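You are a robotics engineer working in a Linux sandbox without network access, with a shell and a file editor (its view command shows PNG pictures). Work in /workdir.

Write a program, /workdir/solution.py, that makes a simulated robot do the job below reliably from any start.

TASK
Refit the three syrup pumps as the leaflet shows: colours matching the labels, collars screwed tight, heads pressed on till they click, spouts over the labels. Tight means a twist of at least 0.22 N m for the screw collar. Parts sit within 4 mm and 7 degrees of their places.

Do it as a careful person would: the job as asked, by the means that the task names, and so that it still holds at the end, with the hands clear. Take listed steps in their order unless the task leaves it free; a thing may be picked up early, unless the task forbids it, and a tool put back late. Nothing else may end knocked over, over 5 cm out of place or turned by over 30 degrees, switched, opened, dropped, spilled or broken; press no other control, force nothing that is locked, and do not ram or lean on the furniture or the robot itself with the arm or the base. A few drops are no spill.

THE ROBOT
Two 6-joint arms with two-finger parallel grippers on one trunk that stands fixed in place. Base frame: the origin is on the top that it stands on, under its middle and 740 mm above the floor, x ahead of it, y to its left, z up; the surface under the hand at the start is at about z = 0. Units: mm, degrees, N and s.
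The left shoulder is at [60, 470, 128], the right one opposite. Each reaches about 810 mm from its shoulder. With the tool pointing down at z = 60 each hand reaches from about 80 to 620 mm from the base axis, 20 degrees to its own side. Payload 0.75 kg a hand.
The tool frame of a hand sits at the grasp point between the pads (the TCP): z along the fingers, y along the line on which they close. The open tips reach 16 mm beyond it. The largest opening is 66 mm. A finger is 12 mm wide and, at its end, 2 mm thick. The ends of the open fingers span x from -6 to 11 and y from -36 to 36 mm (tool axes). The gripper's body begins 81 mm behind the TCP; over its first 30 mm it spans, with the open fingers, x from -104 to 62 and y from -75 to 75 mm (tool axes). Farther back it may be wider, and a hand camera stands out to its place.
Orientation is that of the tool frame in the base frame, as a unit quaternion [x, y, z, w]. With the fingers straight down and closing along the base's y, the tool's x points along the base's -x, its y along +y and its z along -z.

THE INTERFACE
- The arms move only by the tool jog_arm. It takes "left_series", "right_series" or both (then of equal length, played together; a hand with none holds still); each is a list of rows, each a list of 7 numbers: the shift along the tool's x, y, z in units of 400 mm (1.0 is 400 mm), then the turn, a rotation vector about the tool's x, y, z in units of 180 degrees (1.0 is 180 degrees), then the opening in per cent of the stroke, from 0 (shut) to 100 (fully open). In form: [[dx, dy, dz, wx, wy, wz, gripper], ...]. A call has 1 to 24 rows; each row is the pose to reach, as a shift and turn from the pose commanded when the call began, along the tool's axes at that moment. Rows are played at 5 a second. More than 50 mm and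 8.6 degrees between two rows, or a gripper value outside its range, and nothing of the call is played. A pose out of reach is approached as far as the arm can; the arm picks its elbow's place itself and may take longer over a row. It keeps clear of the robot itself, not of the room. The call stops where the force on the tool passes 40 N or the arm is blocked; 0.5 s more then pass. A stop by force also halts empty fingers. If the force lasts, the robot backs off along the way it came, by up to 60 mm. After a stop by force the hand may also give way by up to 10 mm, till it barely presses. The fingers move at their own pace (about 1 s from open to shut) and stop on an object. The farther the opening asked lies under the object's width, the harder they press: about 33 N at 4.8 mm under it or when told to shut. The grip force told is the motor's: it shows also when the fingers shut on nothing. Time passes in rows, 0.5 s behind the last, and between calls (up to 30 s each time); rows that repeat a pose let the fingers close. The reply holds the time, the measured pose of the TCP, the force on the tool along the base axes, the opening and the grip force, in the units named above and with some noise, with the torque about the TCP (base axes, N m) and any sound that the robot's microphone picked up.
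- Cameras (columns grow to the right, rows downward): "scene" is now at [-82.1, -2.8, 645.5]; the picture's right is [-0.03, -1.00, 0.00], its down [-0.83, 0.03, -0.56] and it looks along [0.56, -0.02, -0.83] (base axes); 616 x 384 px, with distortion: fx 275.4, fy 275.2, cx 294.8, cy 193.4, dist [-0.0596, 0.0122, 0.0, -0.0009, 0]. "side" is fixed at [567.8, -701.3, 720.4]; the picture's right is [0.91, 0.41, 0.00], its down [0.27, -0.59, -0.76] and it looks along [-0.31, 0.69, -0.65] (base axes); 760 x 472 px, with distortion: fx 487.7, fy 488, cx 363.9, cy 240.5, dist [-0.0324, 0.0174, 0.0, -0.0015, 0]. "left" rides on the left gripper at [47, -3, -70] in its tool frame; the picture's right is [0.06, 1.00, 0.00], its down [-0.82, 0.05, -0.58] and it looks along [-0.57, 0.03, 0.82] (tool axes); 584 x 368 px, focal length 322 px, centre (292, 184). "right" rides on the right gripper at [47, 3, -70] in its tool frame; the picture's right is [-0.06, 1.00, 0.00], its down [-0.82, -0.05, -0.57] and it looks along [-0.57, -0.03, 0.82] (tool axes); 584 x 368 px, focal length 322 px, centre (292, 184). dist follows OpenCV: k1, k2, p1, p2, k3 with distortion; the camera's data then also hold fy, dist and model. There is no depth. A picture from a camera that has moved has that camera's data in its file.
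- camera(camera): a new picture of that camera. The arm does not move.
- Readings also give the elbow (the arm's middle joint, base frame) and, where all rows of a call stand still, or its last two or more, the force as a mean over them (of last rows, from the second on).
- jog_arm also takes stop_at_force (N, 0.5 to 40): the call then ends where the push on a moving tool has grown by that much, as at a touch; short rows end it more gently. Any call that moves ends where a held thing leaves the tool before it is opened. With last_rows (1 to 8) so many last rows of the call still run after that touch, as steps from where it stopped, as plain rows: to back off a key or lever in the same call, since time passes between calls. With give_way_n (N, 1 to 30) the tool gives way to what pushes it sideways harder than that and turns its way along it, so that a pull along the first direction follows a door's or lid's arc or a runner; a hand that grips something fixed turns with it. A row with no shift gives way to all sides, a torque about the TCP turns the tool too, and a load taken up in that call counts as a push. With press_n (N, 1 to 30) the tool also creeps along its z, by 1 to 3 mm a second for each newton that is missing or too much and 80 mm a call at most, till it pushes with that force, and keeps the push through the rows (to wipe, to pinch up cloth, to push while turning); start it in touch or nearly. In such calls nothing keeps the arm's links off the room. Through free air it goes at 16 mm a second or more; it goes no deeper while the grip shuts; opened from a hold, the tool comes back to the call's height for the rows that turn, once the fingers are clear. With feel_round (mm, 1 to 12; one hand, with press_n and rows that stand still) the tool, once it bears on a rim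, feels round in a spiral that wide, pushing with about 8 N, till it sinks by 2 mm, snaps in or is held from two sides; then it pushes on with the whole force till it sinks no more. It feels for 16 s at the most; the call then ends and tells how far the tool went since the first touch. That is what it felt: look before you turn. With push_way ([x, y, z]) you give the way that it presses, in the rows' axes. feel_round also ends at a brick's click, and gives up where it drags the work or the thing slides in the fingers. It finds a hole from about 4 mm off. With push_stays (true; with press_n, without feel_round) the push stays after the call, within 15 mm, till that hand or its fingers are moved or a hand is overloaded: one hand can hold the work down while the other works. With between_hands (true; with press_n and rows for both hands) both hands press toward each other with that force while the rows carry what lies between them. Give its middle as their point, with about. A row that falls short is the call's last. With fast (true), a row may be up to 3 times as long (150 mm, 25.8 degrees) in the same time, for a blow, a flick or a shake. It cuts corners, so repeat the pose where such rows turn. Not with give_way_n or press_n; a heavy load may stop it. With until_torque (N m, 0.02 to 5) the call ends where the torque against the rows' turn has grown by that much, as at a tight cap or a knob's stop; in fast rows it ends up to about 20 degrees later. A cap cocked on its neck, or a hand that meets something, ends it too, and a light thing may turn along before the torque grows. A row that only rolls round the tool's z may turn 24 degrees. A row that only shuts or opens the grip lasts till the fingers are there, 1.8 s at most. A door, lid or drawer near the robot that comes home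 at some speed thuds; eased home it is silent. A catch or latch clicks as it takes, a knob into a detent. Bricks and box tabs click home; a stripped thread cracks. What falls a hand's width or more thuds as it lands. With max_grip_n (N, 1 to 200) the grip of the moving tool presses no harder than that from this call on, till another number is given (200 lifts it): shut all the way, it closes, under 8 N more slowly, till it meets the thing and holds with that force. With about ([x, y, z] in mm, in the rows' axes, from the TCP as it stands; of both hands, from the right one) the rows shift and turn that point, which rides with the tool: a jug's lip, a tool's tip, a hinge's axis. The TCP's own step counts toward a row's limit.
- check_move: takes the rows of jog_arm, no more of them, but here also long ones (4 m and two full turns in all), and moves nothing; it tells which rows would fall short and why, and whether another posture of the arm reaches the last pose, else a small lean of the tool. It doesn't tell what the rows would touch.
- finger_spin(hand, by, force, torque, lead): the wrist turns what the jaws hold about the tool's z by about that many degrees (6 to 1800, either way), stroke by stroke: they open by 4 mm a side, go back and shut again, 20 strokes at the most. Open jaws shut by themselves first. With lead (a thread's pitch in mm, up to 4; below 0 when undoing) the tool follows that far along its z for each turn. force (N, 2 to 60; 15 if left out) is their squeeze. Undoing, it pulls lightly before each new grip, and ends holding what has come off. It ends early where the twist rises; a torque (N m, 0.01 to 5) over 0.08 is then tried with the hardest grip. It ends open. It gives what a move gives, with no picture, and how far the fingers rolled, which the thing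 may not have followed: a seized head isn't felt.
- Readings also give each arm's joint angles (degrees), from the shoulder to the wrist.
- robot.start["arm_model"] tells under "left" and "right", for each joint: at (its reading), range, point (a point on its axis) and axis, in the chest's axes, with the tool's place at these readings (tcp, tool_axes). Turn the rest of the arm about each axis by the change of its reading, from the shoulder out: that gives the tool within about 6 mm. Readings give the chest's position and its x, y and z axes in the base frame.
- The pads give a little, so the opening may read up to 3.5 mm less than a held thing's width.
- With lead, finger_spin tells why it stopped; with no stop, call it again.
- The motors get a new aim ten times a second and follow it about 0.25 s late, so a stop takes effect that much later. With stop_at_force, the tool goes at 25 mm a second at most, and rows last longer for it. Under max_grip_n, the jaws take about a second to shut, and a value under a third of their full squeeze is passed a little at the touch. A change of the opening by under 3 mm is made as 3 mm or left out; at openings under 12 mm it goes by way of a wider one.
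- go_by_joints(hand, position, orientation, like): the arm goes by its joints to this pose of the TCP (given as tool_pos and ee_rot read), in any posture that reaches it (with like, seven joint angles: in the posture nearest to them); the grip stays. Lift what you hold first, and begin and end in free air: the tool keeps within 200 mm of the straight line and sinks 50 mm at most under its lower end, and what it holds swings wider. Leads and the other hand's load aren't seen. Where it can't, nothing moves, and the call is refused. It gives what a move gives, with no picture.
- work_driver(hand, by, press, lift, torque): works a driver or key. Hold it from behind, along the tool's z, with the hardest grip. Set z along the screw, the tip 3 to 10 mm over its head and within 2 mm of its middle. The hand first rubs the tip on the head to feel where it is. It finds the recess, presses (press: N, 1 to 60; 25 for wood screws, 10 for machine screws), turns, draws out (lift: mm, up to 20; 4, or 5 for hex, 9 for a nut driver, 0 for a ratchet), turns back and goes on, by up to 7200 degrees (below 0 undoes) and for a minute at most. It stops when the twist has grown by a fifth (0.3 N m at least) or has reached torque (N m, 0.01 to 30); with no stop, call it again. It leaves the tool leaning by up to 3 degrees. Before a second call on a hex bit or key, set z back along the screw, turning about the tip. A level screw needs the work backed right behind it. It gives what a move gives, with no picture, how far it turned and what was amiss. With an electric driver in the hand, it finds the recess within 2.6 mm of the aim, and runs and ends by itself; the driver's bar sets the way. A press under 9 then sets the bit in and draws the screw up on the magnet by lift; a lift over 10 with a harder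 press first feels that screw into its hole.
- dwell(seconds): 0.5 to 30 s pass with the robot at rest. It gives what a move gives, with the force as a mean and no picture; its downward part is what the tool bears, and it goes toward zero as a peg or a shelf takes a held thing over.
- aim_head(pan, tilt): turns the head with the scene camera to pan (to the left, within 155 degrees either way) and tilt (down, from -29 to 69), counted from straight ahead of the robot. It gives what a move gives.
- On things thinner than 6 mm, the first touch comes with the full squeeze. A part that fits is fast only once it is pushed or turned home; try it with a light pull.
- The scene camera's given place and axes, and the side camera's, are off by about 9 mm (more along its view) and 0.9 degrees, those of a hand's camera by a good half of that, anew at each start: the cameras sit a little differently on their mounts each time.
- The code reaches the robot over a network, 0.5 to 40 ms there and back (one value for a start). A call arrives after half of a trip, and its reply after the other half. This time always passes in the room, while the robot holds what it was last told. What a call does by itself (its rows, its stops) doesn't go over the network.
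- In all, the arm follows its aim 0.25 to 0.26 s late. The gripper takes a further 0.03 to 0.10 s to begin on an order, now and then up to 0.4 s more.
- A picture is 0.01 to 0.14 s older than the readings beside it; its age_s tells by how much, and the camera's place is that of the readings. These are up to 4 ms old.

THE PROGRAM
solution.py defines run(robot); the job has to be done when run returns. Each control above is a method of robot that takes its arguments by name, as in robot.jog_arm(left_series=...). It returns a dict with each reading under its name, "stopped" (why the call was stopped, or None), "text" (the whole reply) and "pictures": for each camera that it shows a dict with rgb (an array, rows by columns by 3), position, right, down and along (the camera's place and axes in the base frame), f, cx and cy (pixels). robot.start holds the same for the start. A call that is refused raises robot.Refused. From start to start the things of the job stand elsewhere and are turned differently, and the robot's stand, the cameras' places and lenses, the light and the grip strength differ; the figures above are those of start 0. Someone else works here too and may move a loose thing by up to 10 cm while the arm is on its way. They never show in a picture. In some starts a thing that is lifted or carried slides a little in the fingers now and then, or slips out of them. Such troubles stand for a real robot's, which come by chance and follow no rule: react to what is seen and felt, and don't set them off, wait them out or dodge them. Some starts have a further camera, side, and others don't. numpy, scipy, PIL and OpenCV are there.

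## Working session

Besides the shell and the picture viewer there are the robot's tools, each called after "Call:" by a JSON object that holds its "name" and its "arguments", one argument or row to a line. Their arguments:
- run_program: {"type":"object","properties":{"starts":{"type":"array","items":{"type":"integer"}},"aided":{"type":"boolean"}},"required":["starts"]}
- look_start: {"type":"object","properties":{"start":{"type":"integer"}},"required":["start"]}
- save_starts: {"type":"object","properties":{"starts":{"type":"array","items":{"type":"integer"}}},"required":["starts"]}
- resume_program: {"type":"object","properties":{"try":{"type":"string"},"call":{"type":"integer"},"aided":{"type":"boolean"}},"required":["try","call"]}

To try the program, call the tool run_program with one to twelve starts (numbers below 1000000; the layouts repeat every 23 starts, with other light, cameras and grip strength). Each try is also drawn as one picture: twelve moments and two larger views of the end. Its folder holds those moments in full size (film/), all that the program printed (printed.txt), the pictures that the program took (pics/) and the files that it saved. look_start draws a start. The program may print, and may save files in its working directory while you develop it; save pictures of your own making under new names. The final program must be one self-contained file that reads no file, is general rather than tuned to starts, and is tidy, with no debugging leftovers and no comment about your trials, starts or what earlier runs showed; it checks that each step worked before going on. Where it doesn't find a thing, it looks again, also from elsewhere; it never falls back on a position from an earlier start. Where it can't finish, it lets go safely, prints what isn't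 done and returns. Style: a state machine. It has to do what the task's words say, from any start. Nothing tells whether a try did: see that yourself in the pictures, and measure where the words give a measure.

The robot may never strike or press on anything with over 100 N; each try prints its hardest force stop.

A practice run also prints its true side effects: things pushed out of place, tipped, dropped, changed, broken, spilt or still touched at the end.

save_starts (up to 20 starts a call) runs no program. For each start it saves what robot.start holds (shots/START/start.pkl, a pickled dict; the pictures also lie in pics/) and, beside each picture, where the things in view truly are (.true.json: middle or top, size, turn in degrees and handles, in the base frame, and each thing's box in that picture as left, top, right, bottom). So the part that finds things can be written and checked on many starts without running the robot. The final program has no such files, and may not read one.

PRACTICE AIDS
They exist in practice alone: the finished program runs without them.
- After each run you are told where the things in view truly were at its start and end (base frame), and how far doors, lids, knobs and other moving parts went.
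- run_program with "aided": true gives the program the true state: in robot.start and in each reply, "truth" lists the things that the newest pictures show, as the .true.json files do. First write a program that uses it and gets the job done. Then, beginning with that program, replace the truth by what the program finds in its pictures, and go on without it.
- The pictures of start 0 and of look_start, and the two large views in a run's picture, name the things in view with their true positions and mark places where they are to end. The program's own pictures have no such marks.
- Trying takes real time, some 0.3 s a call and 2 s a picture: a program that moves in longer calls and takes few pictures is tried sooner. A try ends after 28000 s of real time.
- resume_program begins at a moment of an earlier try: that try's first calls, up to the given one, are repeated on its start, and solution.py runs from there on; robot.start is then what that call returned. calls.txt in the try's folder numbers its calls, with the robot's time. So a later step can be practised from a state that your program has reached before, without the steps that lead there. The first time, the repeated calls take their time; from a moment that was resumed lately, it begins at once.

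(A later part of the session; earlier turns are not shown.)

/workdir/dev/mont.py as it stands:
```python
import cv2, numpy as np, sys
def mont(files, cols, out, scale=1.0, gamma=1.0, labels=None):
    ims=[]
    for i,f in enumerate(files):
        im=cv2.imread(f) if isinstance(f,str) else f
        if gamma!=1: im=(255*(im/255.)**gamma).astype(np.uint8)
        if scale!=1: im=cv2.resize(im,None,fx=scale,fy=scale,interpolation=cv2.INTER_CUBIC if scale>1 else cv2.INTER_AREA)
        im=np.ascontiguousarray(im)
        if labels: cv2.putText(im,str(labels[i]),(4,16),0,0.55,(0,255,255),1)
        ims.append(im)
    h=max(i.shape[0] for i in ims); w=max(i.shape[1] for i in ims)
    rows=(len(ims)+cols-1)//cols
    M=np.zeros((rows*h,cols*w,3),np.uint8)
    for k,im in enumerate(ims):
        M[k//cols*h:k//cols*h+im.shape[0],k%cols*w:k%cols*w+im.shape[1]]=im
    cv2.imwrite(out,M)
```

```bash
cd /workdir && cat src/20_arm.py src/30_cell.py
```

```text
# ---------------------------------------------------------------- moving one arm

FRICTION = rad([0.20, 0.16, 0.48, 0.06, 0.16, 0.22])     # how far each joint trails its command
SHOULDER_FRICTION = rad([0, 0.0012, 0, 0, 0, 0])         # and how much farther for each mm of the wrist's reach
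SAG = rad([0.0, 0.8, 0.6, 0.0, 0.0, 0.0])
COMPLIANCE = rad([0.22, 0.22, 0.22, 0.55, 0.55, 0.55]) / 1000     # per N mm
STROKE = 66.0
TUCKED = rad([0, -22, 88, 0, 112, 0])
SPREAD = 18.0                               # how much wider than a part the fingers open
AIM = unit(np.array([-0.39, 0.0, 0.92]))    # the hand camera's line of sight just past the fingertips


class Setback(Exception):
    """A step did not work out."""


class Arm:
    """One arm. Poses are true poses: the readings, corrected by what calibration has found."""

    def __init__(self, robot, side):
        self.robot, self.side = robot, side
        self.kin = Kinematics(robot.start, side)
        self.calibration = Calibration(self.kin)
        self.lead = np.zeros(6)
        self.opening = STROKE
        self.held, self.width, self.load = None, 0.0, np.zeros((0, 3))
        self.shunned = []       # postures that have not worked out
        self.read(robot.start)
        self.lens = View(robot.start["pictures"][side])
        self.calibration.note_mount(self.joints, self.lens.pose)

    def read(self, reply):
        coarse = rad(np.array(reply[self.side + "_joint angles"])[JOINTS])
        jac = self.kin.jacobian(coarse)[:3]
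        miss = np.array(reply[self.side + "_tool_pos"]) - self.kin.forward(coarse).at
        self.joints = coarse + np.linalg.solve(jac.T @ jac + np.eye(6) * 4e4, jac.T @ miss)
        self.gap = reply[self.side + "_finger_gap"]
        self.force = np.array(reply[self.side + "_wrist_force"])
        self.twist = -np.array(reply[self.side + "_torque"]) @ self.kin.forward(self.joints).axes[:, 2]
        self.stopped, self.text = reply.get("stopped"), reply.get("text", "")

    def pose(self):
        return self.calibration.tool(self.joints)

    def solve(self, tool):
        q = self.kin.inverse(self.calibration.base.inverse() * tool)
        if q is None or self.kin.margin(q - self.calibration.offsets) < rad(1.5):
            return None
        return q - self.calibration.offsets

    def body(self, q, gap, loaded=True):
        """The balls of the hand with its load, of the forearm, and of the upper arm."""
        tcp, axes, (shoulder, _, elbow, wrist, _, _), joint_axes = self.kin.frames(q + self.calibration.offsets)
        load = Pose(tcp, axes)(self.load if loaded else self.load[:0])
        hand = np.vstack([hand_balls(Pose(tcp, axes), gap), np.c_[load, np.ones(len(load))]])
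        crook = shoulder + rot_of(-joint_axes[1] * np.arctan2(UPPER_ARM[0], UPPER_ARM[2])) @ unit(elbow - shoulder) * 300
        parts = hand, balls(elbow, wrist, 32, 7), balls(shoulder, crook, (45, 32), 7)
        return [np.c_[self.calibration.base(part[:, :3]), part[:, 3]] for part in parts]

    def mounted(self, view, tool, gap):
        """The view as this hand's camera has it from a tool pose, with the fingers in its way."""
        view.tool, view.pose, view.clear = tool, tool * self.calibration.mount, np.ones_like(view.clear)
        hide_fingers(view, tool, gap)
        return view

    def look(self):
        view = View(self.robot.camera(camera=self.side)["pictures"][self.side])
        view.arm, view.reported = self, view.pose
        self.calibration.note_mount(self.joints, view.reported)
        return self.mounted(view, self.calibration.tool(self.calibration.joints_of(view.reported, self.joints)), self.gap)

    def outlook(self):
        """What the camera can see past the fingers and their load, in the tool frame."""
        view = self.mounted(copy.copy(self.lens), Pose(), max(self.gap, self.opening))
        view.hide(self.load)
        return view

    def friction(self, q):
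        return FRICTION + SHOULDER_FRICTION * norm((self.kin.frames(q)[2][3] - self.kin.shoulder)[:2])

    def jog(self, rows, **options):
        rows = [[*row, 100 * self.opening / STROKE] for row in np.array(rows, float).tolist()]
        self.read(self.robot.jog_arm(**{self.side + "_series": rows}, **options))

    def play(self, path, pressing=False, **options):
        """One call through a list of joint vectors, each joint led by its friction."""
        command = self.joints + self.lead - SAG
        into = self.kin.forward(command).inverse()
        rows, last, before = [], self.joints, self.joints
        lead = np.clip(self.lead, -self.friction(last), self.friction(last))
        for q in path:
            moving = abs(q - last) > rad(0.025)
            lead, last = np.where(moving, self.friction(q) * np.sign(q - last), lead), np.where(moving, q, last)
            for between in self.spaced(command, [q + lead - SAG], 48, 8.3):
                step = into * self.kin.forward(between)
                rows.append([*(step.at / 400), *(vec_of(step.axes) / np.pi)])
            command = q + lead - SAG
        self.jog(rows, **options)
        behind, friction = command + SAG - self.joints, self.friction(self.joints)
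        if self.stopped:
            self.lead = np.zeros(6)
        elif pressing:
            self.lead = behind
        else:
            sliding = (self.joints - before) * np.sign(lead) > rad(0.12)
            self.lead = np.where(sliding, lead, np.clip(behind, -friction, friction))

    def spaced(self, start, corners, length, turn=6.0):
        """The joint-space path through the corners, cut into steps of this length and turn at most."""
        path = []
        for a, b in zip([start] + corners[:-1], corners):
            moves = [self.kin.jacobian(a + (b - a) * s) @ (b - a) for s in np.linspace(0, 1, 2 + int(4 * norm(b - a)))]
            count = int(max(max(norm(move[:3]) / length, norm(move[3:]) / rad(turn)) for move in moves)) + 1
            path += [a + (b - a) * (k + 1) / count for k in range(count)]
        return path

    def follow(self, path):
        for k in range(0, len(path), 19):
            self.play(path[k:k + 19] + path[k:k + 19][-1:])
            if "left the tool" in self.text:
                raise Setback(f"the {self.side} hand lost its load")
            if self.stopped or "out of reach" in self.text:
                self.shunned += [self.joints, path[-1]]
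                raise Setback(f"the {self.side} arm didn't get there: {self.stopped or 'out of reach'}")

    def line(self, tool, step):
        """Joint vectors along the straight line to a tool pose."""
        start = self.pose()
        twist = start.twist_to(tool)
        count = int(max(norm(twist[:3]) / step, norm(twist[3:]) / rad(5))) + 1
        path = [self.solve(start.moved(twist * (k + 1) / count)) for k in range(count)]
        if any(q is None for q in path) or abs(np.diff([self.joints] + path, axis=0)).max() > rad(45):
            raise Setback(f"the {self.side} arm can't reach along a line")
        return path

    def glide(self, tool, step=10.0):
        self.follow(self.line(tool, step))

    def land(self, tool, point=PAD, tolerance=1.0):
        """Glide slowly, and again while a point of the tool is off its place."""
        for _ in range(3):
            self.glide(tool, 4)
            if norm((tool(point) - self.pose()(point)) * [1, 1, 0.4]) < tolerance:
                return

    def probe(self, tool, force):
        """Glide until a touch with this force; tells whether there was one."""
        path = self.line(tool, 5)
        for k in range(0, len(path), 20):
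            self.play(path[k:k + 20], stop_at_force=force)
            if self.stopped:
                return True
        return False

    def press(self, point, force):
        """Press straight down with a point of the tool, which is in touch; then ease off. Tells whether it clicked."""
        q = self.joints
        bend = COMPLIANCE * (self.kin.jacobian(q + self.calibration.offsets, point)[:3].T @ (-force * UP))
        self.play([q + bend * share for share in (0.2, 0.4, 0.6, 0.8, 1, 1, 1)], pressing=True)
        heard = self.text
        self.play([self.joints] * 2)
        return any(sound in heard + self.text for sound in ("snap", "click"))

    def roll(self, by, sink=0.0, step=8.0, **options):
        """Turn about the tool's z by some degrees, while sinking along it."""
        count = int(abs(by) / step) + 1
        shares = np.r_[np.arange(1, count + 1) / count, 1]
        self.jog(np.outer(shares, [0, 0, sink / 400, 0, 0, by / 180]), **options)
        self.lead[5] = self.friction(self.joints)[5] * np.sign(by) * self.kin.signs[5]

    def rolled(self):
        return deg(self.joints[5] * self.kin.signs[5])

    def grip(self, opening):
        """Move the fingers alone."""
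        self.opening, before = opening, self.joints
        self.jog(np.zeros((3, 6)))
        self.lead = self.lead + before - self.joints

    def close_on(self, width):
        """Shut the fingers; tells whether they have met something of this width."""
        self.width = width
        self.grip(0)
        return self.holds()

    def holds(self):
        return -4.5 < self.gap - self.width < 3.5 and self.gap > 2

    def hold(self, kind, pose):
        """Record the pose in the tool frame of the part that is held."""
        self.held, self.load = pose, pose(kind.shape.skin)

    def let_go(self):
        self.held, self.load = None, self.load[:0]
        if self.opening < self.gap + 5:
            self.grip(min(max(self.gap, self.width) + SPREAD, STROKE))


# ---------------------------------------------------------------- both arms about the station

def best_of(choices, cost):
    """The least cost and its choice; (inf, None) if there is no finite one."""
    return min([(np.inf, None)] + [(cost(choice), choice) for choice in choices], key=first)


class Cell:
    """Both arms, the station and other obstacles, and ways between these."""

    def __init__(self, robot):
        self.robot = robot
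        self.arms = [Arm(robot, side) for side in ("left", "right")]
        self.obstacles, self.leaflet = Obstacles(), Obstacles()
        self.obstacles.put("table", block(Pose(), 5000, -100, 0))
        self.obstacles.put("robot", post((0, 0), 52, 75), *[post(arm.kin.shoulder, 104, 22) for arm in self.arms])
        self.parked = {arm: np.vstack([MAST_BALLS, *arm.body(TUCKED, STROKE)]) for arm in self.arms}
        self.station = None
        self.fitted = {colour: [NECK] for colour in COLOURS}
        self.head_mount = Pose()
        self.random = np.random.default_rng(0)

    def other(self, arm):
        return self.arms[arm is self.arms[0]]

    def clearances(self, arm, q, gap, spared=(), loaded=True, others=None):
        """The arm's distances from the obstacles and the robot, and that from where a leaflet may stand."""
        hand, forearm, upper = arm.body(q, gap, loaded)
        moving = np.vstack([hand, forearm])
        everything = np.vstack([moving, upper])
        own = np.vstack([upper, balls(arm.kin.shoulder * [1, 1, 0.2], arm.kin.shoulder * [1, 1, 0.7], 62, 3)])
        return (np.r_[self.obstacles.gaps(moving, spared), ball_gap(hand, own) - 44,
                      ball_gap(moving, self.parked[self.other(arm)] if others is None else others),
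                      2 * (SIDE_WALLS - abs(everything[:, 1]) - everything[:, 3]).min()],
                self.leaflet.gaps(hand)[0] if self.station else np.inf)

    def unease(self, arm, tool, gap, spared=(), least=0.0, loaded=False):
        """How awkward a tool pose is; infinite if it is out of reach or collides."""
        q = arm.solve(tool)
        if q is None:
            return np.inf
        clearances, leaflet = self.clearances(arm, q, gap, spared, loaded)
        if clearances.min() < least:
            return np.inf
        return (np.sum(np.maximum(0, least + 20 - clearances) ** 2) / 100 + max(0, 10 - leaflet) / 15
                + max(0, 8 - deg(arm.kin.margin(q))) / 3 + (max(0, 46 - deg(q[2])) / 6) ** 2
                + (q[3] / rad(35)) ** 2 + (q[5] / rad(130)) ** 2
                + sum(4 * np.exp(-(norm(q - shunned) / rad(30)) ** 2) for shunned in arm.shunned))

    def travel(self, arm, goal, margin=15.0):
        """Go to a posture through free air, by the first way that is clear."""
        other, gap = self.other(arm), max(arm.gap, arm.opening)
        others = np.vstack([MAST_BALLS, *other.body(other.joints, max(other.gap, other.opening))])

        def slack(q):
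            clearances, leaflet = self.clearances(arm, q, gap, others=others)
            return np.r_[clearances, leaflet + margin]

        def tucked(q, share):
            return q + (TUCKED - q) * [0, 1, 1, 1, 1, 0] * share

        def free(vias):
            path = arm.spaced(arm.joints, vias + [goal], 12)
            for k in self.random.permutation(len(path)):
                near = [gaps - 1.5 + 0.15 * 12 * steps for gaps, steps in zip(ends, (k + 1, len(path) - 1 - k))]
                if (slack(path[k]) < np.minimum(np.minimum(*near), margin)).any():
                    return False
            return True

        ends = slack(arm.joints), slack(goal)
        ways = [[tucked(arm.joints + (goal - arm.joints) * at, share) for at in places] for share, places in (
            (0, ()), (0.15, (0.5,)), (0.15, (0, 1)), (0.3, (0.5,)), (0.3, (0, 1)), (0.6, (0, 1)), (1, (0, 1)))]
        for attempt in range(300):
            vias = ways[attempt] if attempt < len(ways) else [
                tucked(q, self.random.random()) + self.random.normal(0, 0.2, 6) for q in (arm.joints, goal)]
            if all(arm.kin.margin(q) > rad(2) for q in vias) and free(vias):
                return arm.follow(arm.spaced(arm.joints, vias + [goal], 36))
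        raise Setback(f"the {arm.side} arm has no free way")

    def park(self, arm):
        if abs(arm.joints - TUCKED).max() > rad(5):
            self.travel(arm, TUCKED)

    def go(self, arm, tool, alone=True):
        """Bring the tool to a pose; unless both are needed, with the other arm out of the way."""
        q = arm.solve(tool)
        if q is None:
            raise Setback(f"the {arm.side} arm can't reach")
        if alone:
            self.park(self.other(arm))
        self.travel(arm, q)

    def withdraw(self, arm):
        """Rise until the hand and its load are clear of everything."""
        for height in range(0, 140, 10):
            q = arm.solve(raised(arm.pose(), height))
            if q is not None and self.clearances(arm, q, arm.gap)[0].min() > 12:
                return arm.glide(raised(arm.pose(), height), 6) if height else None

    def viewpoint(self, arm, target, distance, axes):
        """The tool pose from which the camera has the target before it at this distance."""
        return Pose(target - axes @ (AIM * distance + arm.calibration.mount.at), axes)

    def look_at(self, points, distance, beginning=35.0, unlike=(), tilts=(-15, 0, 20)):
        """A picture of these points, by the arm that sees them best and from another side than some other views.
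        None if there is no such viewpoint. What is as near to the points as beginning doesn't count as hiding them."""
        def cost(choice):
            arm, tool = choice
            unease = self.unease(arm, tool, STROKE, least=12)
            if unease == np.inf:
                return unease
            eye = tool(arm.calibration.mount.at)
            shown = self.obstacles.in_sight(eye, points, beginning) & outlooks[arm].showing(tool.inverse()(points))
            alike = [ramp(unit(eye - target) @ unit(view.pose.at - target), 0.7, 1) for view in unlike]
            return (unease + 15 * (1 - shown.mean()) + 10 * sum(alike) + 0.5 * abs(arm.solve(tool) - arm.joints).max()
                    if shown.mean() > 0.3 else np.inf)

        target = points.mean(0)
        outlooks = {arm: arm.mounted(copy.copy(arm.lens), Pose(), STROKE) for arm in self.arms}
        _, choice = best_of([(arm, self.viewpoint(arm, target, distance, tool_down(rad(yaw), rad(tilt))))
                             for arm in self.arms for yaw in range(0, 360, 20) for tilt in tilts], cost)
        if choice:
            arm, tool = choice
            arm.opening = STROKE
            try:
                self.go(arm, tool)
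                return arm.look()
            except Setback as setback:
                print(f"look_at: {setback}")
                self.withdraw(arm)

    def scene_view(self):
        for arm in self.arms:
            self.park(arm)
        view = View(self.robot.camera(camera="scene")["pictures"]["scene"])
        view.pose = view.pose * self.head_mount
        for arm in self.arms:
            view.hide_balls(np.vstack(arm.body(arm.joints, STROKE)))
        return view

    def find_station(self):
        """Look for the station with the head camera, in other directions too if need be."""
        for pan in (None, 0, 45, -45):
            if pan is not None:
                self.robot.aim_head(pan=pan, tilt=55)
            view = self.scene_view()
            finds = [scan(view, station_shape, turned(Pose(place), 180, 5), grid(25, 5))
                     for place in peaks(view, "green", STATION_TOP, DISC_RADIUS, 3)]
            score, pose = max(finds, key=first, default=(0, None))
            if score > 0.3:
                return self.set_station(Fit([view], station_shape, pose, freedom((10, 10, 0), (0, 0, 5)), (4, 3, 2)).pose)
        raise Setback("the station is nowhere to be seen")

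    def past_pumps(self, view):
        """A copy of a view in which the robot and what stands on the station are hidden."""
        view = view.fork()
        mast = MAST_BALLS if view.arm else MAST_BALLS[:8]
        view.hide_balls(np.vstack([mast, [0, 0, 30, 55]] + [np.r_[arm.kin.shoulder[:2], 40, 75] for arm in self.arms]))
        for arm in self.arms:
            if arm is not view.arm:
                view.hide_balls(np.vstack(arm.body(arm.joints, arm.gap)))
        for colour, kinds in self.fitted.items():
            for kind in kinds:
                skin = self.seat(colour, kind.seat)(kind.shape.skin)
                view.hide(skin[skin[:, 2] >= STATION_TOP - 2])
        return view

    def hide_station(self, view):
        view.hide(self.station(np.array(list(itertools.product(*zip(-STATION_HALF - 2, STATION_HALF + 2), (0, STATION_TOP))))))

    def track_station(self, view):
        """Correct the station's place from a hand's view; tells whether it is still about there."""
        view = self.past_pumps(view)
        _, pose = scan(view, station_shape, [Pose(self.station.at * [1, 1, 0], self.station.axes)], grid(9, 1.5))
        fit = Fit([view], station_shape, pose, freedom((3, 3, 1), (0, 0, 1)), (5, 3, 2, 2))
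        note("station", fit.count, fit.quality, self.station.twist_to(fit.pose) * [1, 1, 1, 0, 0, 57.3])
        if fit.count > 30 and fit.quality > 0.3:
            self.set_station(fit.pose)
            return True
        return False

    def set_station(self, pose):
        self.station = pose
        self.obstacles.put("station", block(pose, STATION_HALF + 3, -100, STATION_TOP))
        self.leaflet.put("leaflet", block(pose * Pose([215, -50, 130], rot_y(rad(-60))), (160, 280), -999, 0))
        for colour, kinds in self.fitted.items():
            self.obstacles.put(colour, *[one for kind in kinds for one in blocks_of(kind, self.seat(colour, kind.seat))])

    def seat(self, colour, height):
        """A part's pose on a pump, with its foot at this height and its x over the label."""
        return self.station * Pose(NECKS[colour] + height * UP, rot_z(np.pi))

    def calibration_postures(self, arm, count):
        """Postures that see the station, as unlike each other as may be; the first one sees it from afar."""
        heading = bearing(self.station.at - arm.kin.shoulder)
        choices = []
        for _ in range(600):
            y, yaw, tilt, lean, roll, distance = self.random.uniform([-70, -60, -5, -10, -45, 170], [70, 60, 35, 10, 45, 290])
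            axes = tool_down(heading + rad(yaw), rad(tilt)) @ rot_of([rad(lean), 0, 0]) @ rot_z(rad(roll))
            tool = self.viewpoint(arm, self.station([0, y, NECK_TOP]), distance, axes)
            q = arm.solve(tool)
            if q is not None and arm.kin.margin(q) > rad(4):
                clearances, leaflet = self.clearances(arm, q, STROKE)
                if clearances.min() > 45 and leaflet > 0:
                    choices.append((q, distance - abs(y)))
        if len(choices) < count:
            raise Setback(f"the {arm.side} arm can't look at the station")
        postures = np.array([q for q, _ in choices])
        chosen = [int(np.argmax([overview for _, overview in choices]))]
        while len(chosen) < count:
            apart = norm((postures[:, None] - postures[chosen]) / postures.std(0), axis=2).min(1)
            chosen.append(int(np.argmax(apart)))
        order = chosen[:1]
        while len(order) < count:
            order.append(min(set(chosen) - set(order), key=lambda k: abs(postures[k] - postures[order[-1]]).max()))
        return postures[order]

    def calibrate(self, arm):
        """Learn how far the arm and its camera are from their readings, from many views of the station."""
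        calibration, pictures = arm.calibration, []
        self.park(self.other(arm))
        for q in self.calibration_postures(arm, 14):
            self.travel(arm, q, 40)
            view = arm.look()
            view.clear[:] = 1
            pictures.append(view.rgb)
            fit = Fit([view], bare_station_shape, coarse_station(view, self.station, 90), freedom(30, 8), (12, 8, 5, 3, 2, 2))
            if fit.count > 120 and fit.quality > 0.4:
                calibration.sightings.append((view.reported, arm.joints, *calibration.sighting(view, fit)))
                calibration.solve(self.station)
        if len(calibration.sightings) < 8:
            raise Setback(f"the {arm.side} camera doesn't see the station well enough")
        view.develop(np.quantile(pictures, 0.7, axis=0))
        view.pose = calibration.mount
        fit = Fit([view], finger_shape(arm.gap), Pose(), freedom(3, 1))
        if fit.quality > 0.6:
            calibration.fingers = calibration.sighting(view, fit)
        rest = calibration.solve(self.station)
        note("calibrated", arm.side, len(calibration.sightings), fit.quality, rest, deg(calibration.offsets))

    def anchor(self):
        """Put the station where the two calibrated arms say that it stands, and set the head camera right by it."""
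        seen = [arm.calibration.base(arm.kin.shoulder) for arm in self.arms]
        true = [arm.kin.shoulder for arm in self.arms]
        turn = rot_z(wrap(bearing(true[0] - true[1]) - bearing(seen[0] - seen[1])))
        self.set_station(Pose((np.mean(true, 0) - turn @ np.mean(seen, 0)) * [1, 1, 0], turn) * self.station)
        for arm in self.arms:
            arm.calibration.solve(self.station)
        view = self.scene_view()
        fit = Fit([view], bare_station_shape, coarse_station(view, self.station, 20), freedom(10, 1), (5, 3, 2, 2))
        if fit.quality > 0.3:
            self.head_mount = self.head_mount * view.pose.inverse() * self.station * fit.pose.inverse() * view.pose
        note("anchored", self.station.at, deg(bearing(self.station.axes[:, 0])), fit.quality)
```

```bash
cd /workdir && cat src/40_plan.py; cat dev/ed.py dev/logger.py dev/sab.py build.sh dev/nt; cat dev/s7.py dev/s10.py
```

```text
# ---------------------------------------------------------------- choosing a grasp

APPROACH = 45.0     # how far behind a grasp the hand stops to look
HOVER = 14.0        # how far over its entry a part is brought through free air
TURNS = rad(np.arange(-180, 180, 10))
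SPOUT_TURNS = [turn for turn in TURNS if abs(np.sin(turn)) < 0.66]
MEETINGS = [Pose([x, 0, z], rot_y(rad(lean))) for x, z in ((240, 320), (200, 400), (280, 400), (190, 470))
            for lean in (-45, -20, 0)]


class Berth:
    """Where a part is let go, how far above that it first meets something, and the obstacles that it may touch there."""

    def __init__(self, pose, lead_in, spared=(), astray=False):
        self.pose, self.lead_in, self.spared, self.astray = pose, lead_in, spared, astray


class Grasp:
    """An arm, one of a part's grips, the fingers' opening before it, and the tool's pose in the part's frame."""

    def __init__(self, arm, grip, turn, pitch, spread=SPREAD):
        self.arm, self.grip, self.opening = arm, grip, grip.width + spread
        axes = grip.frame.axes @ tool_down(turn, pitch)
        self.tool = Pose(grip.frame.at - axes @ PAD, axes)


def summed(costs):
    """The sum of costs that are worked out one by one, up to the first infinite one."""
    total = 0.0
    for cost in costs:
        total += cost
        if total == np.inf:
            break
    return total


def cheapest(priced, extra, patience=60):
    """Of (cost, choice) pairs, the one that is best with an extra cost; patience limits the feasible ones tried."""
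    best = (np.inf, None)
    for cost, choice in sorted(priced, key=first):
        if cost >= best[0] or not patience:
            break
        cost += extra(choice)
        patience -= cost < np.inf
        best = min(best, (cost, choice), key=first)
    return best


def pick_cost(cell, grasp, thing):
    tool = thing.pose * grasp.tool
    spared = (thing,) if grasp.grip is thing.kind.grip else ()
    return summed(cell.unease(grasp.arm, pose, grasp.opening, allowed, -1.0 * thing.astray) for pose, allowed in (
        (tool, spared), (backed(tool, 15), spared), (backed(tool, APPROACH), (thing,)), (raised(tool, thing.lift), (thing,))))


def place_cost(cell, grasp, berth, tool):
    return summed(cell.unease(grasp.arm, pose, grasp.opening, berth.spared)
                  for pose in (raised(tool, berth.lead_in + HOVER + 5), tool, backed(tool, APPROACH)))


def placings(cell, kind, berth):
    """The grasps in which a part can be put into a berth, as (cost, grasp)."""
    priced = []
    for arm, pitch in itertools.product(cell.arms, rad(np.arange(0, 45, 5))):
        grasps = [Grasp(arm, kind.grip, turn, pitch) for turn in (SPOUT_TURNS if kind.shape.spout else TURNS)]
        costs = np.array([place_cost(cell, grasp, berth, berth.pose * grasp.tool) for grasp in grasps])
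        costs = (costs if kind.shape.spout else np.full_like(costs, costs.min())) + (pitch / rad(18)) ** 2
        priced += [(cost, grasp) for cost, grasp in zip(costs, grasps) if cost < np.inf]
    return priced


def plan_move(cell, thing, placings):
    """The easiest grasp in which a thing can be both picked up and placed: its cost, and the grasp."""
    return cheapest(placings, lambda grasp: pick_cost(cell, grasp, thing), 120)


def free_spots(cell, around, spared=()):
    """Places on the table with room for a part and the fingers round it, the handiest first."""
    places = np.array([[x, y, 20.0] for x in range(80, 420, 30) for y in range(-420, 421, 30)])
    room = np.minimum(cell.obstacles.distances(places, ("table", *spared)).min(0), cell.leaflet.distances(places)[0] + 18)
    remote = abs(places[:, 1] - around[1] / 2) + 0.3 * abs(places[:, 0] - 200) + 3 * np.maximum(0, 75 - room)
    return (places * [1, 1, 0])[[k for k in np.argsort(remote) if room[k] > 50]]


def open_spot(cell, grasp, thing):
    """The easiest berth on the table for a thing, as it lies now and in this grasp: the cost, and the berth."""
    lying = Pose(axes=thing.pose.axes)
    lying.at = -lying(thing.shape.middle) * [1, 1, 0] - lying(thing.shape.skin)[:, 2].min() * UP
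    spots = [Berth(Pose(place, rot_z(turn)) * lying, 0, (thing,), astray=True)
             for place in free_spots(cell, thing.pose.at, (thing,))[:18:3] for turn in TURNS[::3]]
    return best_of(spots, lambda spot: place_cost(cell, grasp, spot, spot.pose * grasp.tool))


def plan_relay(cell, thing, berth, final):
    """A way to a berth in two moves, by a free spot on the table: the cost, the first grasp, and the spot."""
    plans = [(np.inf, None, None)]
    if thing.pose.axes[2, 2] > 0.9 and thing.kind is not BARREL:
        for place in free_spots(cell, (berth.pose.at + thing.pose.at) / 2, (thing,))[:12:2]:
            spot = Berth(Pose(place, berth.pose.axes), 0, (thing,))
            onward, _ = plan_move(cell, Thing(thing.kind, spot.pose), final)
            if onward < min(plans, key=first)[0]:
                cost, grasp = plan_move(cell, thing, placings(cell, thing.kind, spot))
                plans.append((cost + onward + 8, grasp, spot))
    return min(plans, key=first)


def hands_gap(giving, taking):
    """The least distance between the hands while one closes in on a part and the other then leaves it."""
    return min(ball_gap(hand_balls(holding.tool, holding.grip.width), hand_balls(backed(moving.tool, back), moving.opening))
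               for holding, moving in ((giving, taking), (taking, giving)) for back in (0, 15, 35))


def plan_meeting(cell, giving, final):
    """How a part that is held in one grasp gets into the other hand: the cost, that hand's grasp, and the part's pose."""
    def crowding(taking):
        gap = hands_gap(giving, taking)
        angle = np.arccos(np.clip(giving.tool.axes[:, 2] @ taking.tool.axes[:, 2], -1, 1))
        return max(0, 12 - gap) ** 2 / 10 + ((angle - rad(95)) / rad(25)) ** 2 if gap > 2 else np.inf

    def poses(taking):
        """The part at each meeting place, with both tools leaning alike toward each other."""
        ways = giving.tool.axes[:, 2], taking.tool.axes[:, 2]
        across, up = unit(ways[1] - ways[0]) * np.sign(giving.arm.kin.shoulder[1]), -unit(ways[0] + ways[1])
        axes = np.array([np.cross(across, up), across, up])
        return [meeting * Pose(-axes @ taking.grip.frame.at, axes) for meeting in MEETINGS]

    priced = [(cost + crowding(taking), taking) for cost, taking in final if taking.arm is not giving.arm]
    cost, choice = cheapest(
        [(cost, (taking, pose)) for cost, taking in sorted(priced, key=first)[:8] if cost < np.inf for pose in poses(taking)],
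        lambda choice: summed(cell.unease(grasp.arm, backed(choice[1] * grasp.tool, back), grasp.opening, least=12) / 2
                              for back in (0, APPROACH) for grasp in (giving, choice[0])))
    return cost, *(choice or (None, None))


def pickups(cell, thing, grips):
    """The grasps in which a thing that is astray can be picked up, as (cost, grasp)."""
    grasps = [Grasp(arm, grip, turn, pitch, 10.0) for arm in cell.arms for grip in grips
              for turn in TURNS for pitch in rad(np.arange(-180, 180, 15)) if thing.astray]
    return [(pick_cost(cell, grasp, thing), grasp) for grasp in grasps if (thing.pose * grasp.tool).axes[2, 2] < -0.62]


def plan_direct(cell, thing, berth, final):
    return *plan_move(cell, thing, final), None


def plan_handover(cell, thing, berth, final):
    """A way to a berth through both hands, beginning with one of the thing's other grips."""
    cost, grasp = cheapest(pickups(cell, thing, thing.kind.other_grips), lambda grasp: plan_meeting(cell, grasp, final)[0], 12)
    return cost + 12, grasp, None


def plan_clearing(cell, thing, berth, final):
    """A way to lay a thing down in the open, from where there is little room round it."""
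    plans = [(np.inf, None, None)]
    for cost, grasp in sorted(pickups(cell, thing, [thing.kind.grip, *thing.kind.other_grips]), key=first)[:5]:
        onward, spot = open_spot(cell, grasp, thing)
        plans.append((cost + onward + 40, grasp, spot))
    return min(plans, key=first)


def plan(cell, things, berth):
    """Which thing to bring to a berth and how: the cost, the grasp, a spot to set it down on first, and the thing."""
    final, plans = placings(cell, things[0].kind, berth), [(np.inf, None, None, things[0], things[0].pose)]
    for good_enough, way in ((0, plan_direct), (30, plan_relay), (30, plan_handover), (50, plan_clearing)):
        if min(plans, key=first)[0] > good_enough:
            for thing in things:
                for thing.pose in thing.alike():
                    plans.append((*way(cell, thing, berth, final), thing, thing.pose))
    cost, grasp, spot, thing, thing.pose = min(plans, key=first)
    return cost, grasp, spot, thing
def sub(f,a,b):
    f='/workdir/src/'+f if '/' not in f else f
    s=open(f).read(); assert s.count(a)==1,(f,s.count(a),a); open(f,'w').write(s.replace(a,b))
def between(f,a,b,new):
    f='/workdir/src/'+f if '/' not in f else f
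    s=open(f).read(); assert s.count(a)==1,(f,s.count(a),a); i=s.index(a); j=s.index(b,i+1) if b else len(s); open(f,'w').write(s[:i]+new+s[j:])
K,V,S,C,R,A,L,T,P,M='10_kin.py 12_vision.py 14_shapes.py 16_calib.py 18_room.py 20_arm.py 30_cell.py 34_stock.py 40_plan.py 50_machine.py'.split()


import pickle, time, os, traceback
np.set_printoptions(precision=1,suppress=True,linewidth=200)
class Logged:
    """dev only: logs the calls; pickles as nothing"""
    def __init__(s,r):
        s.r=r; s.start=r.start; s.Refused=r.Refused; s.log=[]; s.t0=time.time(); s.n=0; s.views=[]; s.tag=''; s.job=''; s.out=open('notes.txt','w'); s.last={}; s.truth=[]
    def __getattr__(s,n):
        if n.startswith('__'): raise AttributeError(n)
        def f(**kw):
            rep=getattr(s.r,n)(**kw); s.n+=1; s.last=rep if n!='camera' else s.last; s.truth=rep.get('truth') or s.truth
            s.log.append((s.n,n,kw,{k:v for k,v in rep.items() if k!='pictures'}))
            for l in rep.get('text','').split('\n'):
                if l.startswith(('heard','stopped')) and 'as much as was asked' not in l or 'reach' in l: note('>>',l[:150])
            return rep
        return f
    def save(s):
        pickle.dump(s.log,open('log.pkl','wb')); pickle.dump(s.views,open('views.pkl','wb')); print('calls',s.n,'real %.0f'%(time.time()-s.t0),'cpu %.0f'%time.process_time()); s.out.close()
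def note(*a):
    print(ROBOT.n,*['%.2f'%x if isinstance(x,(float,np.floating)) else x for x in a],file=ROBOT.out,flush=True)
def _pp(p): return p and (p.at.copy(),p.axes.copy())
_look=Arm.look
def _logged_look(self):
    v=_look(self); m=ROBOT.machine
    ROBOT.views.append(dict(n=ROBOT.n,side=self.side,jpg=cv2.imencode('.png',v.rgb)[1] if 0 else None,pose=_pp(v.pose),tool=_pp(v.tool),gap=self.gap,tag=ROBOT.tag,job=ROBOT.job,
        held=_pp(self.held),station=_pp(m.cell.station),focal=v.focal,centre=v.centre,thing=_pp(m.thing and m.thing.pose),pic=sum(e[1]=='camera' for e in ROBOT.log))); return v
Arm.look=_logged_look
def held_log(m,v): pass
class _P(pickle.Pickler):
    def persistent_id(s,o):
        if isinstance(o,Logged): return 'ROBOT'
        if isinstance(o,type) and globals().get(o.__name__) is o and o.__module__==Arm.__module__: return 'G:'+o.__name__
        if isinstance(o,View): return 'NONE'
        if isinstance(o,(Kind,Holder,Solid)):
            for k,v in NAMED.items():
                if v is o: return 'N:'+k
NAMED={}
for _k in(NECK,BARREL,SPRING,COLLAR,*PLUNGERS.values(),*HEADS.values()):
    NAMED[_k.name]=_k
    for _a in('shape','stored','seated'): NAMED[_k.name+'.'+_a]=getattr(_k,_a)
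NAMED.update(stand=STAND,board=BOARD)
class _U(pickle.Unpickler):
    def persistent_load(s,p): return ROBOT if p=='ROBOT' else None if p=='NONE' else NAMED[p[2:]] if p[0]=='N' else globals()[p[2:]]
def enter(m,state):
    ROBOT.tag=state.__name__; ROBOT.job=m.jobs and (m.kind.name,m.colour); note('==',ROBOT.tag,*(ROBOT.job if ROBOT.tag=='choose' else ()))
    if ROBOT.tag=='approach' and m.thing.astray:
        c=m.thing.middle(); T=[t for t in ROBOT.truth if m.kind.name.split()[-1] in t['name']]
        t=min(T,key=lambda t:norm(np.array(t['centre'])-c),default=None); note('stray',c,deg(np.arccos(m.thing.pose.axes[2,2])),'truth',t and (t['centre'],t['tilt']))
    if ROBOT.tag in('choose','recover','screw','check') and ROBOT.n:
        m.resume=ROBOT.tag
        with open(f'state{ROBOT.n}.pkl','wb') as f: _P(f).dump(m)
_print=print
def print(*a,**k):
    if 'file' not in k and not ROBOT.out.closed: note('!!',*a)
    _print(*a,**k)
_run=Refit.run
def _run2(m,state):  # dev only: show unexpected exceptions
    m.troubles=(Setback,ROBOT.Refused); _run(m,state)
Refit.run=_run2
def run(robot):
    global ROBOT
    ROBOT=robot=Logged(robot)
    try:
        if os.path.exists('/workdir/dev/resume.txt') and robot.start['time']>0:
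            run_,n=open('/workdir/dev/resume.txt').read().split(); m=_U(open(f'/workdir/runs/{run_}/state{n}.pkl','rb')).load(); robot.n=int(n)
            st=pickle.load(open('/workdir/shots/0/start.pkl','rb'))
            for a in m.cell.arms: a.lens=View(st['pictures'][a.side])
            robot.machine=m; m.run(getattr(m,m.resume))
        else: m=robot.machine=Refit(robot); m.run(m.prepare)
    except Exception: traceback.print_exc()
    finally: robot.save()


# dev only: lets go of some parts in mid-carry
_follow=Arm.follow
def _sab_follow(arm,path):
    m=ROBOT.machine
    if not hasattr(m,'doomed'):
        m.rng=np.random.default_rng(int(ROBOT.start['left_tool_pos'][0]*100+ROBOT.start['left_tool_pos'][1]*10)%10000+SAB_SEED)
        m.doomed={3*g+int(m.rng.integers(3)) for g in SAB_GROUPS}
    j=15-len(m.jobs)
    if not (arm.held and ROBOT.tag=='carry' and len(path)>2 and j in m.doomed): return _follow(arm,path)
    m.doomed.remove(j); k=int(m.rng.integers(1,len(path)+1))
    if k>14: _follow(arm,path[:k-10]); path=path[k-10:]; k=10
    path=path[:k+2]
    def jog(rows,**o):
        rows=[[*row,0 if i<k-1 else 100*(arm.width+8)/STROKE] for i,row in enumerate(np.array(rows,float).tolist())]
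        arm.read(ROBOT.jog_arm(**{arm.side+'_series':rows},**o))
    arm.jog=jog; arm.play(path+path[-1:]*2); del arm.jog
    raise Setback('SABOTAGE '+m.kind.name+' at '+str(arm.pose().at.round()))
Arm.follow=_sab_follow
SAB_SEED=0; SAB_GROUPS=range(5)
#!/bin/bash
cd /workdir; cat src/*.py "$@" > solution.py; python3 -m py_compile solution.py && rm -rf __pycache__
#!/bin/bash
# nt RUN FROM TO [extra filter]
awk -v a=$2 -v b=$3 '$1>=a && $1<=b' /workdir/runs/$1/notes.txt | grep -v "== \(grasp\|carry\|insert\|release\|check\|approach\|choose\)${4:+\\|$4}" | cut -c1-${W:-140}
from s6 import *
from s3 import mk
def helix(hand=1,r=6.7):
    t=np.arange(0,10,1/30); a=2*np.pi*t*hand
    return np.c_[r*np.cos(a),r*np.sin(a),np.interp(t,[0,1,9,10],[.65,1.95,38.05,39.35])]
def by_coils(H):
    def cue(view,shape,pose,shifts):
        return np.max([-sample(detail(view),view.project(spun(pose,a)(H)+shifts[:,None])).mean(1) for a in np.arange(8)*np.pi/4],0)
    return cue
def track2(view,cue,pose):
    gripped=pose*SPRING.grip.frame
    side,up=view.tool.axes[:,1],gripped.axes[:,2]; across=unit(np.cross(side,up)); axes=np.array([across,np.cross(up,across),up])
    pivot,tilts=Pose(gripped.at),np.arange(-15,15.1,1)
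    guesses=[pivot*Pose(axes=rot_of(side*rad(t)))*pivot.inverse()*pose for t in tilts]
    shifts=np.array(list(itertools.product(np.arange(-2,2.1,0.5),(0,),np.arange(-4,4.1,0.5))))
    tolls=0.005*shifts[:,0]**2+0.001*np.hypot(2,tilts[:,None])+0.005*np.log1p(shifts[:,2]**2)
    return scan(view,None,guesses,shifts@axes,cue,tolls)
if __name__=='__main__':
    K=[d for d in pickle.load(open('s2.pkl','rb')) if d['run'].startswith('023')]; ims=[]
    for d in K[:24]:
        v=mk(d); p=v.tool*v.held; print(v.run[9:],v.n,end=' ')
        for hand in(1,-1):
            s,q=track2(v,by_coils(helix(hand)),p); tw=p.twist_to(q)
            print('%.2f'%s,(tw[:3]@v.tool.axes).round(1),'%.0f'%deg(tw[3:]@v.tool.axes[:,1]),end=' | ')
        print()
from s7 import *
def det(v,floor,w):
    g=v.shade.mean(2); d=blurred(g,w)-g
    v.tones['detail']=(-d/np.sqrt(blurred(d*d,4)+floor**2)).astype(np.float32)
H=helix()[::2]
def track3(view,pose,tt):
    gripped=pose*SPRING.grip.frame
    side,up=view.tool.axes[:,1],gripped.axes[:,2]; across=unit(np.cross(side,up)); axes=np.array([across,np.cross(up,across),up])
    pivot,tilts=Pose(gripped.at),np.arange(-15,15.1,1.5)
    guesses=[pivot*Pose(axes=rot_of(side*rad(t)))*pivot.inverse()*pose for t in tilts]
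    shifts=np.array(list(itertools.product(np.arange(-3,3.1,0.5),(0,),np.arange(-7,7.1,0.7))))
    tolls=0.015*shifts[:,0]**2+tt*np.hypot(2,tilts[:,None])+0.02*np.log1p(shifts[:,2]**2)
    return scan(view,None,guesses,shifts@axes,by_coils(H),tolls)
O={(o['run'],o['n']):o for o in pickle.load(open('s1.pkl','rb'))}
K=[d for d in pickle.load(open('s2.pkl','rb')) if O[d['run'],d['n']]['true'][1]<3]
floor,w=float(sys.argv[1]),float(sys.argv[2]); R=[]
for i,d in enumerate(K):
    v=mk(d); p=v.tool*v.held; det(v,floor,w); row=[]
    for t in (0,8*(-1)**i):
        pv=Pose((p*SPRING.grip.frame).at); q0=pv*Pose(axes=rot_of(v.tool.axes[:,1]*rad(t)))*pv.inverse()*p
        s,q=track3(v,q0,0.008); ac=unit(np.cross(v.tool.axes[:,1],p.axes[:,2]))
        row+=[s,(q.at-p.at)@ac,(q.at-p.at)[2]]
    e=(O[d['run'],d['n']]['true'][0]-p(20*UP))@ac
    R.append(row+[e])
R=np.array(R); print(floor,w,'score',np.percentile(R[:,0],[0,10,50]),'foot-truth',np.percentile(abs(R[:,1]-R[:,6]),[50,90,100]),'prior-truth',np.percentile(abs(R[:,6]),[50,90,100]),'perturbed',np.percentile(abs(R[:,4]-R[:,1]),[50,80,90,100]),'z',R[:,2].mean().round(1))
```

```bash
cd /workdir && cat dev/lib.py | head -80; cat dev/s6.py | head -20; cat dev/s3.py | head -20; grep -n '!!' runs/023_start{26,27,29,39}/notes.txt | cut -c1-170
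```

```text
import glob,pickle,json,sys,time,os,re
for _f in sorted(glob.glob('/workdir/src/*.py')): exec(open(_f).read())
from mont import mont
np.set_printoptions(precision=2,suppress=True,linewidth=200)
def note(*a): print(*['%.2f'%x if isinstance(x,(float,np.floating)) else x for x in a])
def enter(*a): pass
def held_log(*a): pass
KINDS={k.name:k for k in (BARREL,SPRING,COLLAR,*PLUNGERS.values(),*HEADS.values())}
def draw(view,items,scale=1.0,gamma=0.7):
    im=(255*(view.rgb[:,:,::-1]/255.)**gamma).astype('u1'); im=cv2.resize(im,None,fx=scale,fy=scale,interpolation=cv2.INTER_CUBIC)
    for shape,pose in items:
        for e,t in shape(pose.inverse()(view.pose.at)):
            if len(e):
                for u in view.project(pose(e[:,0])): cv2.circle(im,tuple(np.clip(np.round((u+.5)*scale-.5),-9,9000).astype(int).tolist()),int(scale>2.5),(0,0,255) if t else (0,255,255),-1)
    return im
def crop(im,view,p,scale,w=150,h=None):
    h=h or w; u=((view.project(np.array(p,float))+.5)*scale).astype(int)
    im=cv2.copyMakeBorder(im,h,h,w,w,cv2.BORDER_CONSTANT); u=np.clip(u,0,[im.shape[1]-2*w,im.shape[0]-2*h])
    return im[u[1]:u[1]+2*h,u[0]:u[0]+2*w]
def folder(run):
    run=str(run); return sorted(glob.glob('/workdir/runs/'+(run if '_' in run else '%03d_*'%int(run))))[0]
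def load_views(run,tag=None,ns=None,kind=None):
    out=[]; F=folder(run)
    files=sorted(glob.glob(F+'/pics/*.png'),key=lambda f:int(os.path.basename(f).split('_')[0]))
    files=files[len(files)-sum(e[1]=='camera' for e in pickle.load(open(F+'/log.pkl','rb'))):]
    for d in pickle.load(open(F+'/views.pkl','rb')):
        if tag is not None and d['tag'] not in tag.split(): continue
        if ns is not None and d['n'] not in ns: continue
        if kind is not None and not (d['job'] and kind in d['job'][0]): continue
        f=files[d['pic']-1]; assert d['side'] in f
        at,ax=d['pose']; v=View(dict(rgb=cv2.imread(f)[:,:,::-1],position=at,right=ax[:,0],down=ax[:,1],along=ax[:,2],f=d['focal'][0],cx=d['centre'][0]+.5,cy=d['centre'][1]+.5))
        v.gap=d['gap']; v.n=d['n']; v.tag=d['tag']; v.side=d['side']; v.job=d['job']; v.kind=KINDS[d['job'][0]] if d['job'] else None; v.run=os.path.basename(F)
        for k in('tool','held','station','thing'): setattr(v,k,d[k] and Pose(*d[k]))
        for sg in(1,-1): v.hide(v.tool((FINGER_HULL+[0,v.gap/2,0])*[1,sg,1]))
        out.append(v)
    return out
def seat_of(v,h): return v.station*Pose(NECKS[v.job[1]]+h*UP,rot_z(np.pi))
def plot(x,ys,lo,hi,title='',w=250,h=160,xt=5,yt=.2):
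    im=np.full((h,w,3),255,'u1'); X=lambda v:((v-x[0])/(x[-1]-x[0])*(w-1)).astype(int); Y=lambda v:((hi-np.array(v))/(hi-lo)*(h-1)).astype(int)
    for t in np.arange(np.ceil(x[0]/xt)*xt,x[-1],xt): im[:,X(t)]=120 if abs(t)<1e-6 else 225
    for t in np.arange(np.ceil(lo/yt)*yt,hi,yt): im[min(Y(t),h-1)]=120 if abs(t)<1e-6 else 225
    for y,c in zip(ys,[(200,0,0),(0,0,220),(0,150,0),(0,150,200),(150,0,150)]*9): cv2.polylines(im,[np.c_[X(x),Y(y)].astype(np.int32)],False,c)
    cv2.putText(im,title,(3,13),0,.45,(0,0,0)); im[-1]=im[:,-1]=0
    return im
def load_log(run): return {e[0]:e for e in pickle.load(open(folder(run)+'/log.pkl','rb'))}
class FakeRobot:
    class Refused(Exception): pass
    def __init__(s,k=0): s.start=pickle.load(open(f'/workdir/shots/{k}/start.pkl','rb'))
NAMED={}
for _k in(NECK,BARREL,SPRING,COLLAR,*PLUNGERS.values(),*HEADS.values()):
    NAMED[_k.name]=_k
    for _a in('shape','stored','seated'): NAMED[_k.name+'.'+_a]=getattr(_k,_a)
NAMED.update(stand=STAND,board=BOARD)
class _U(pickle.Unpickler):
    def persistent_load(s,p): return FakeRobot() if p=='ROBOT' else None if p=='NONE' else NAMED[p[2:]] if p[0]=='N' else globals()[p[2:]]
def load_state(run,n):
    F=folder(run); n=max(k for k in(int(re.findall(r'state(\d+)',f)[0]) for f in glob.glob(F+'/state*.pkl')) if k<=n)
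    m=_U(open(F+f'/state{n}.pkl','rb')).load()
    for a in m.cell.arms: a.lens=View(m.robot.start['pictures'][a.side])
    return m
def truth_in_mine(v,L,name):
    T=L[v.n][3].get('truth') or []
    st=[t for e in L.values() for t in (e[3].get('truth') or []) if 'station' in t['name']][0]
    F=Pose(v.station.at*[1,1,0],v.station.axes)*Pose(np.array(st['centre'])*[1,1,0],rot_z(rad(st['yaw']+90))).inverse()
    return [(F(np.array(t['centre'],float)),t['tilt']) for t in T if name in t['name']]
from lib import *
def detail(v):
    if 'detail' not in v.tones:
        g=v.shade.mean(2); d=blurred(g,0.6)-blurred(g,2.5)
        v.tones['detail']=(d/np.sqrt(blurred(d*d,4)+1e-5)).astype(np.float32)
    return v.tones['detail']
def as_before(before,pose0):
    eye=pose0.inverse()(before.pose.at)
    pts=np.vstack([circle_edge(z*UP,6.6,48) for z in np.arange(0.5,40,0.5)])
    rays=eye-pts[:,0]; facing=np.sum(unit(rays*[1,1,0])*pts[:,2],1)
    top=pts[:,0]+rays*(40-pts[:,0,2:])/rays[:,2:]
    P=pts[(facing>0.35)|((facing<-0.35)&(norm(top[:,:2],axis=1)<6.6)),0][::2]
    ref=sample(detail(before),before.project(pose0(P))[None])[0]; ref=unit(ref-ref.mean())
    def cue(view,shape,pose,shifts):
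        return unit(sample(detail(view),view.project(pose(P)+shifts[:,None])))@ref
    return cue
def track(view,cue,pose):
    gripped=pose*SPRING.grip.frame
    side,up=view.tool.axes[:,1],gripped.axes[:,2]; across=unit(np.cross(side,up)); axes=np.array([across,np.cross(up,across),up])
    pivot,tilts=Pose(gripped.at),np.arange(-21,21.1,1)
from lib import *
def mk(d):
    at,ax=d['pose']; v=View(dict(rgb=d['rgb'],position=at,right=ax[:,0],down=ax[:,1],along=ax[:,2],f=d['focal'][0],cx=d['centre'][0]+.5,cy=d['centre'][1]+.5))
    v.tool=Pose(*d['tool']); v.held=Pose(*d['held']); v.run=d['run']; v.n=d['n']; v.job=d['job']; return v
if __name__=='__main__':
    K=[d for d in pickle.load(open('s2.pkl','rb')) if d['run'].startswith('023')]
    ims=[]
    for d in K[:24]:
        v=mk(d); p=v.tool*v.held; s=2.6
        im=draw(v,[],s); 
        for z in (0.5,39.5):
            for u in v.project(p(circle_edge(z*UP,7.5,24)[:,0])): cv2.circle(im,tuple(np.round((u+.5)*s-.5).astype(int).tolist()),1,(0,0,255),-1)
        im=crop(im,v,p(22*UP),s,105,150).copy(); cv2.putText(im,v.run[9:]+' %d'%v.n,(5,20),0,.6,(255,255,0)); ims.append(im)
    mont(ims,6,'m1.png')
runs/023_start26/notes.txt:368:381 !! approach: the collar isn't where it was
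runs/023_start26/notes.txt:522:500 !! screw: the collar doesn't get tight
runs/023_start26/notes.txt:628:598 !! All three pumps are refitted.
runs/023_start26/notes.txt:629:598 !! calls 598 real 1361 cpu 217
runs/023_start27/notes.txt:236:240 !! carry: the left hand lost its load
runs/023_start27/notes.txt:304:311 !! insert: the orange plunger doesn't go in
runs/023_start27/notes.txt:466:477 !! approach: the collar isn't where it was
runs/023_start27/notes.txt:645:623 !! insert: the right arm can't reach along a line
runs/023_start27/notes.txt:648:625 !! carry: the green head can't be brought to its place in this grasp
runs/023_start27/notes.txt:684:673 !! insert: the green head has been pushed askew in the fingers
runs/023_start27/notes.txt:694:685 !! approach: the green head isn't where it was
runs/023_start27/notes.txt:767:760 !! All three pumps are refitted.
runs/023_start27/notes.txt:768:760 !! calls 760 real 1541 cpu 306
runs/023_start29/notes.txt:78:118 !! pick: the stand has come up with the barrel
runs/023_start29/notes.txt:316:322 !! approach: the collar isn't where it was
runs/023_start29/notes.txt:508:523 !! All three pumps are refitted.
runs/023_start29/notes.txt:509:523 !! calls 523 real 868 cpu 57
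runs/023_start39/notes.txt:277:263 !! approach: the left arm didn't get there: stopped in row 2 (left hand): the force on the tool passed its limit at 40 N (the readings 
runs/023_start39/notes.txt:336:331 !! approach: the collar isn't where it was
runs/023_start39/notes.txt:555:557 !! All three pumps are refitted.
runs/023_start39/notes.txt:556:557 !! calls 557 real 1015 cpu 93
```

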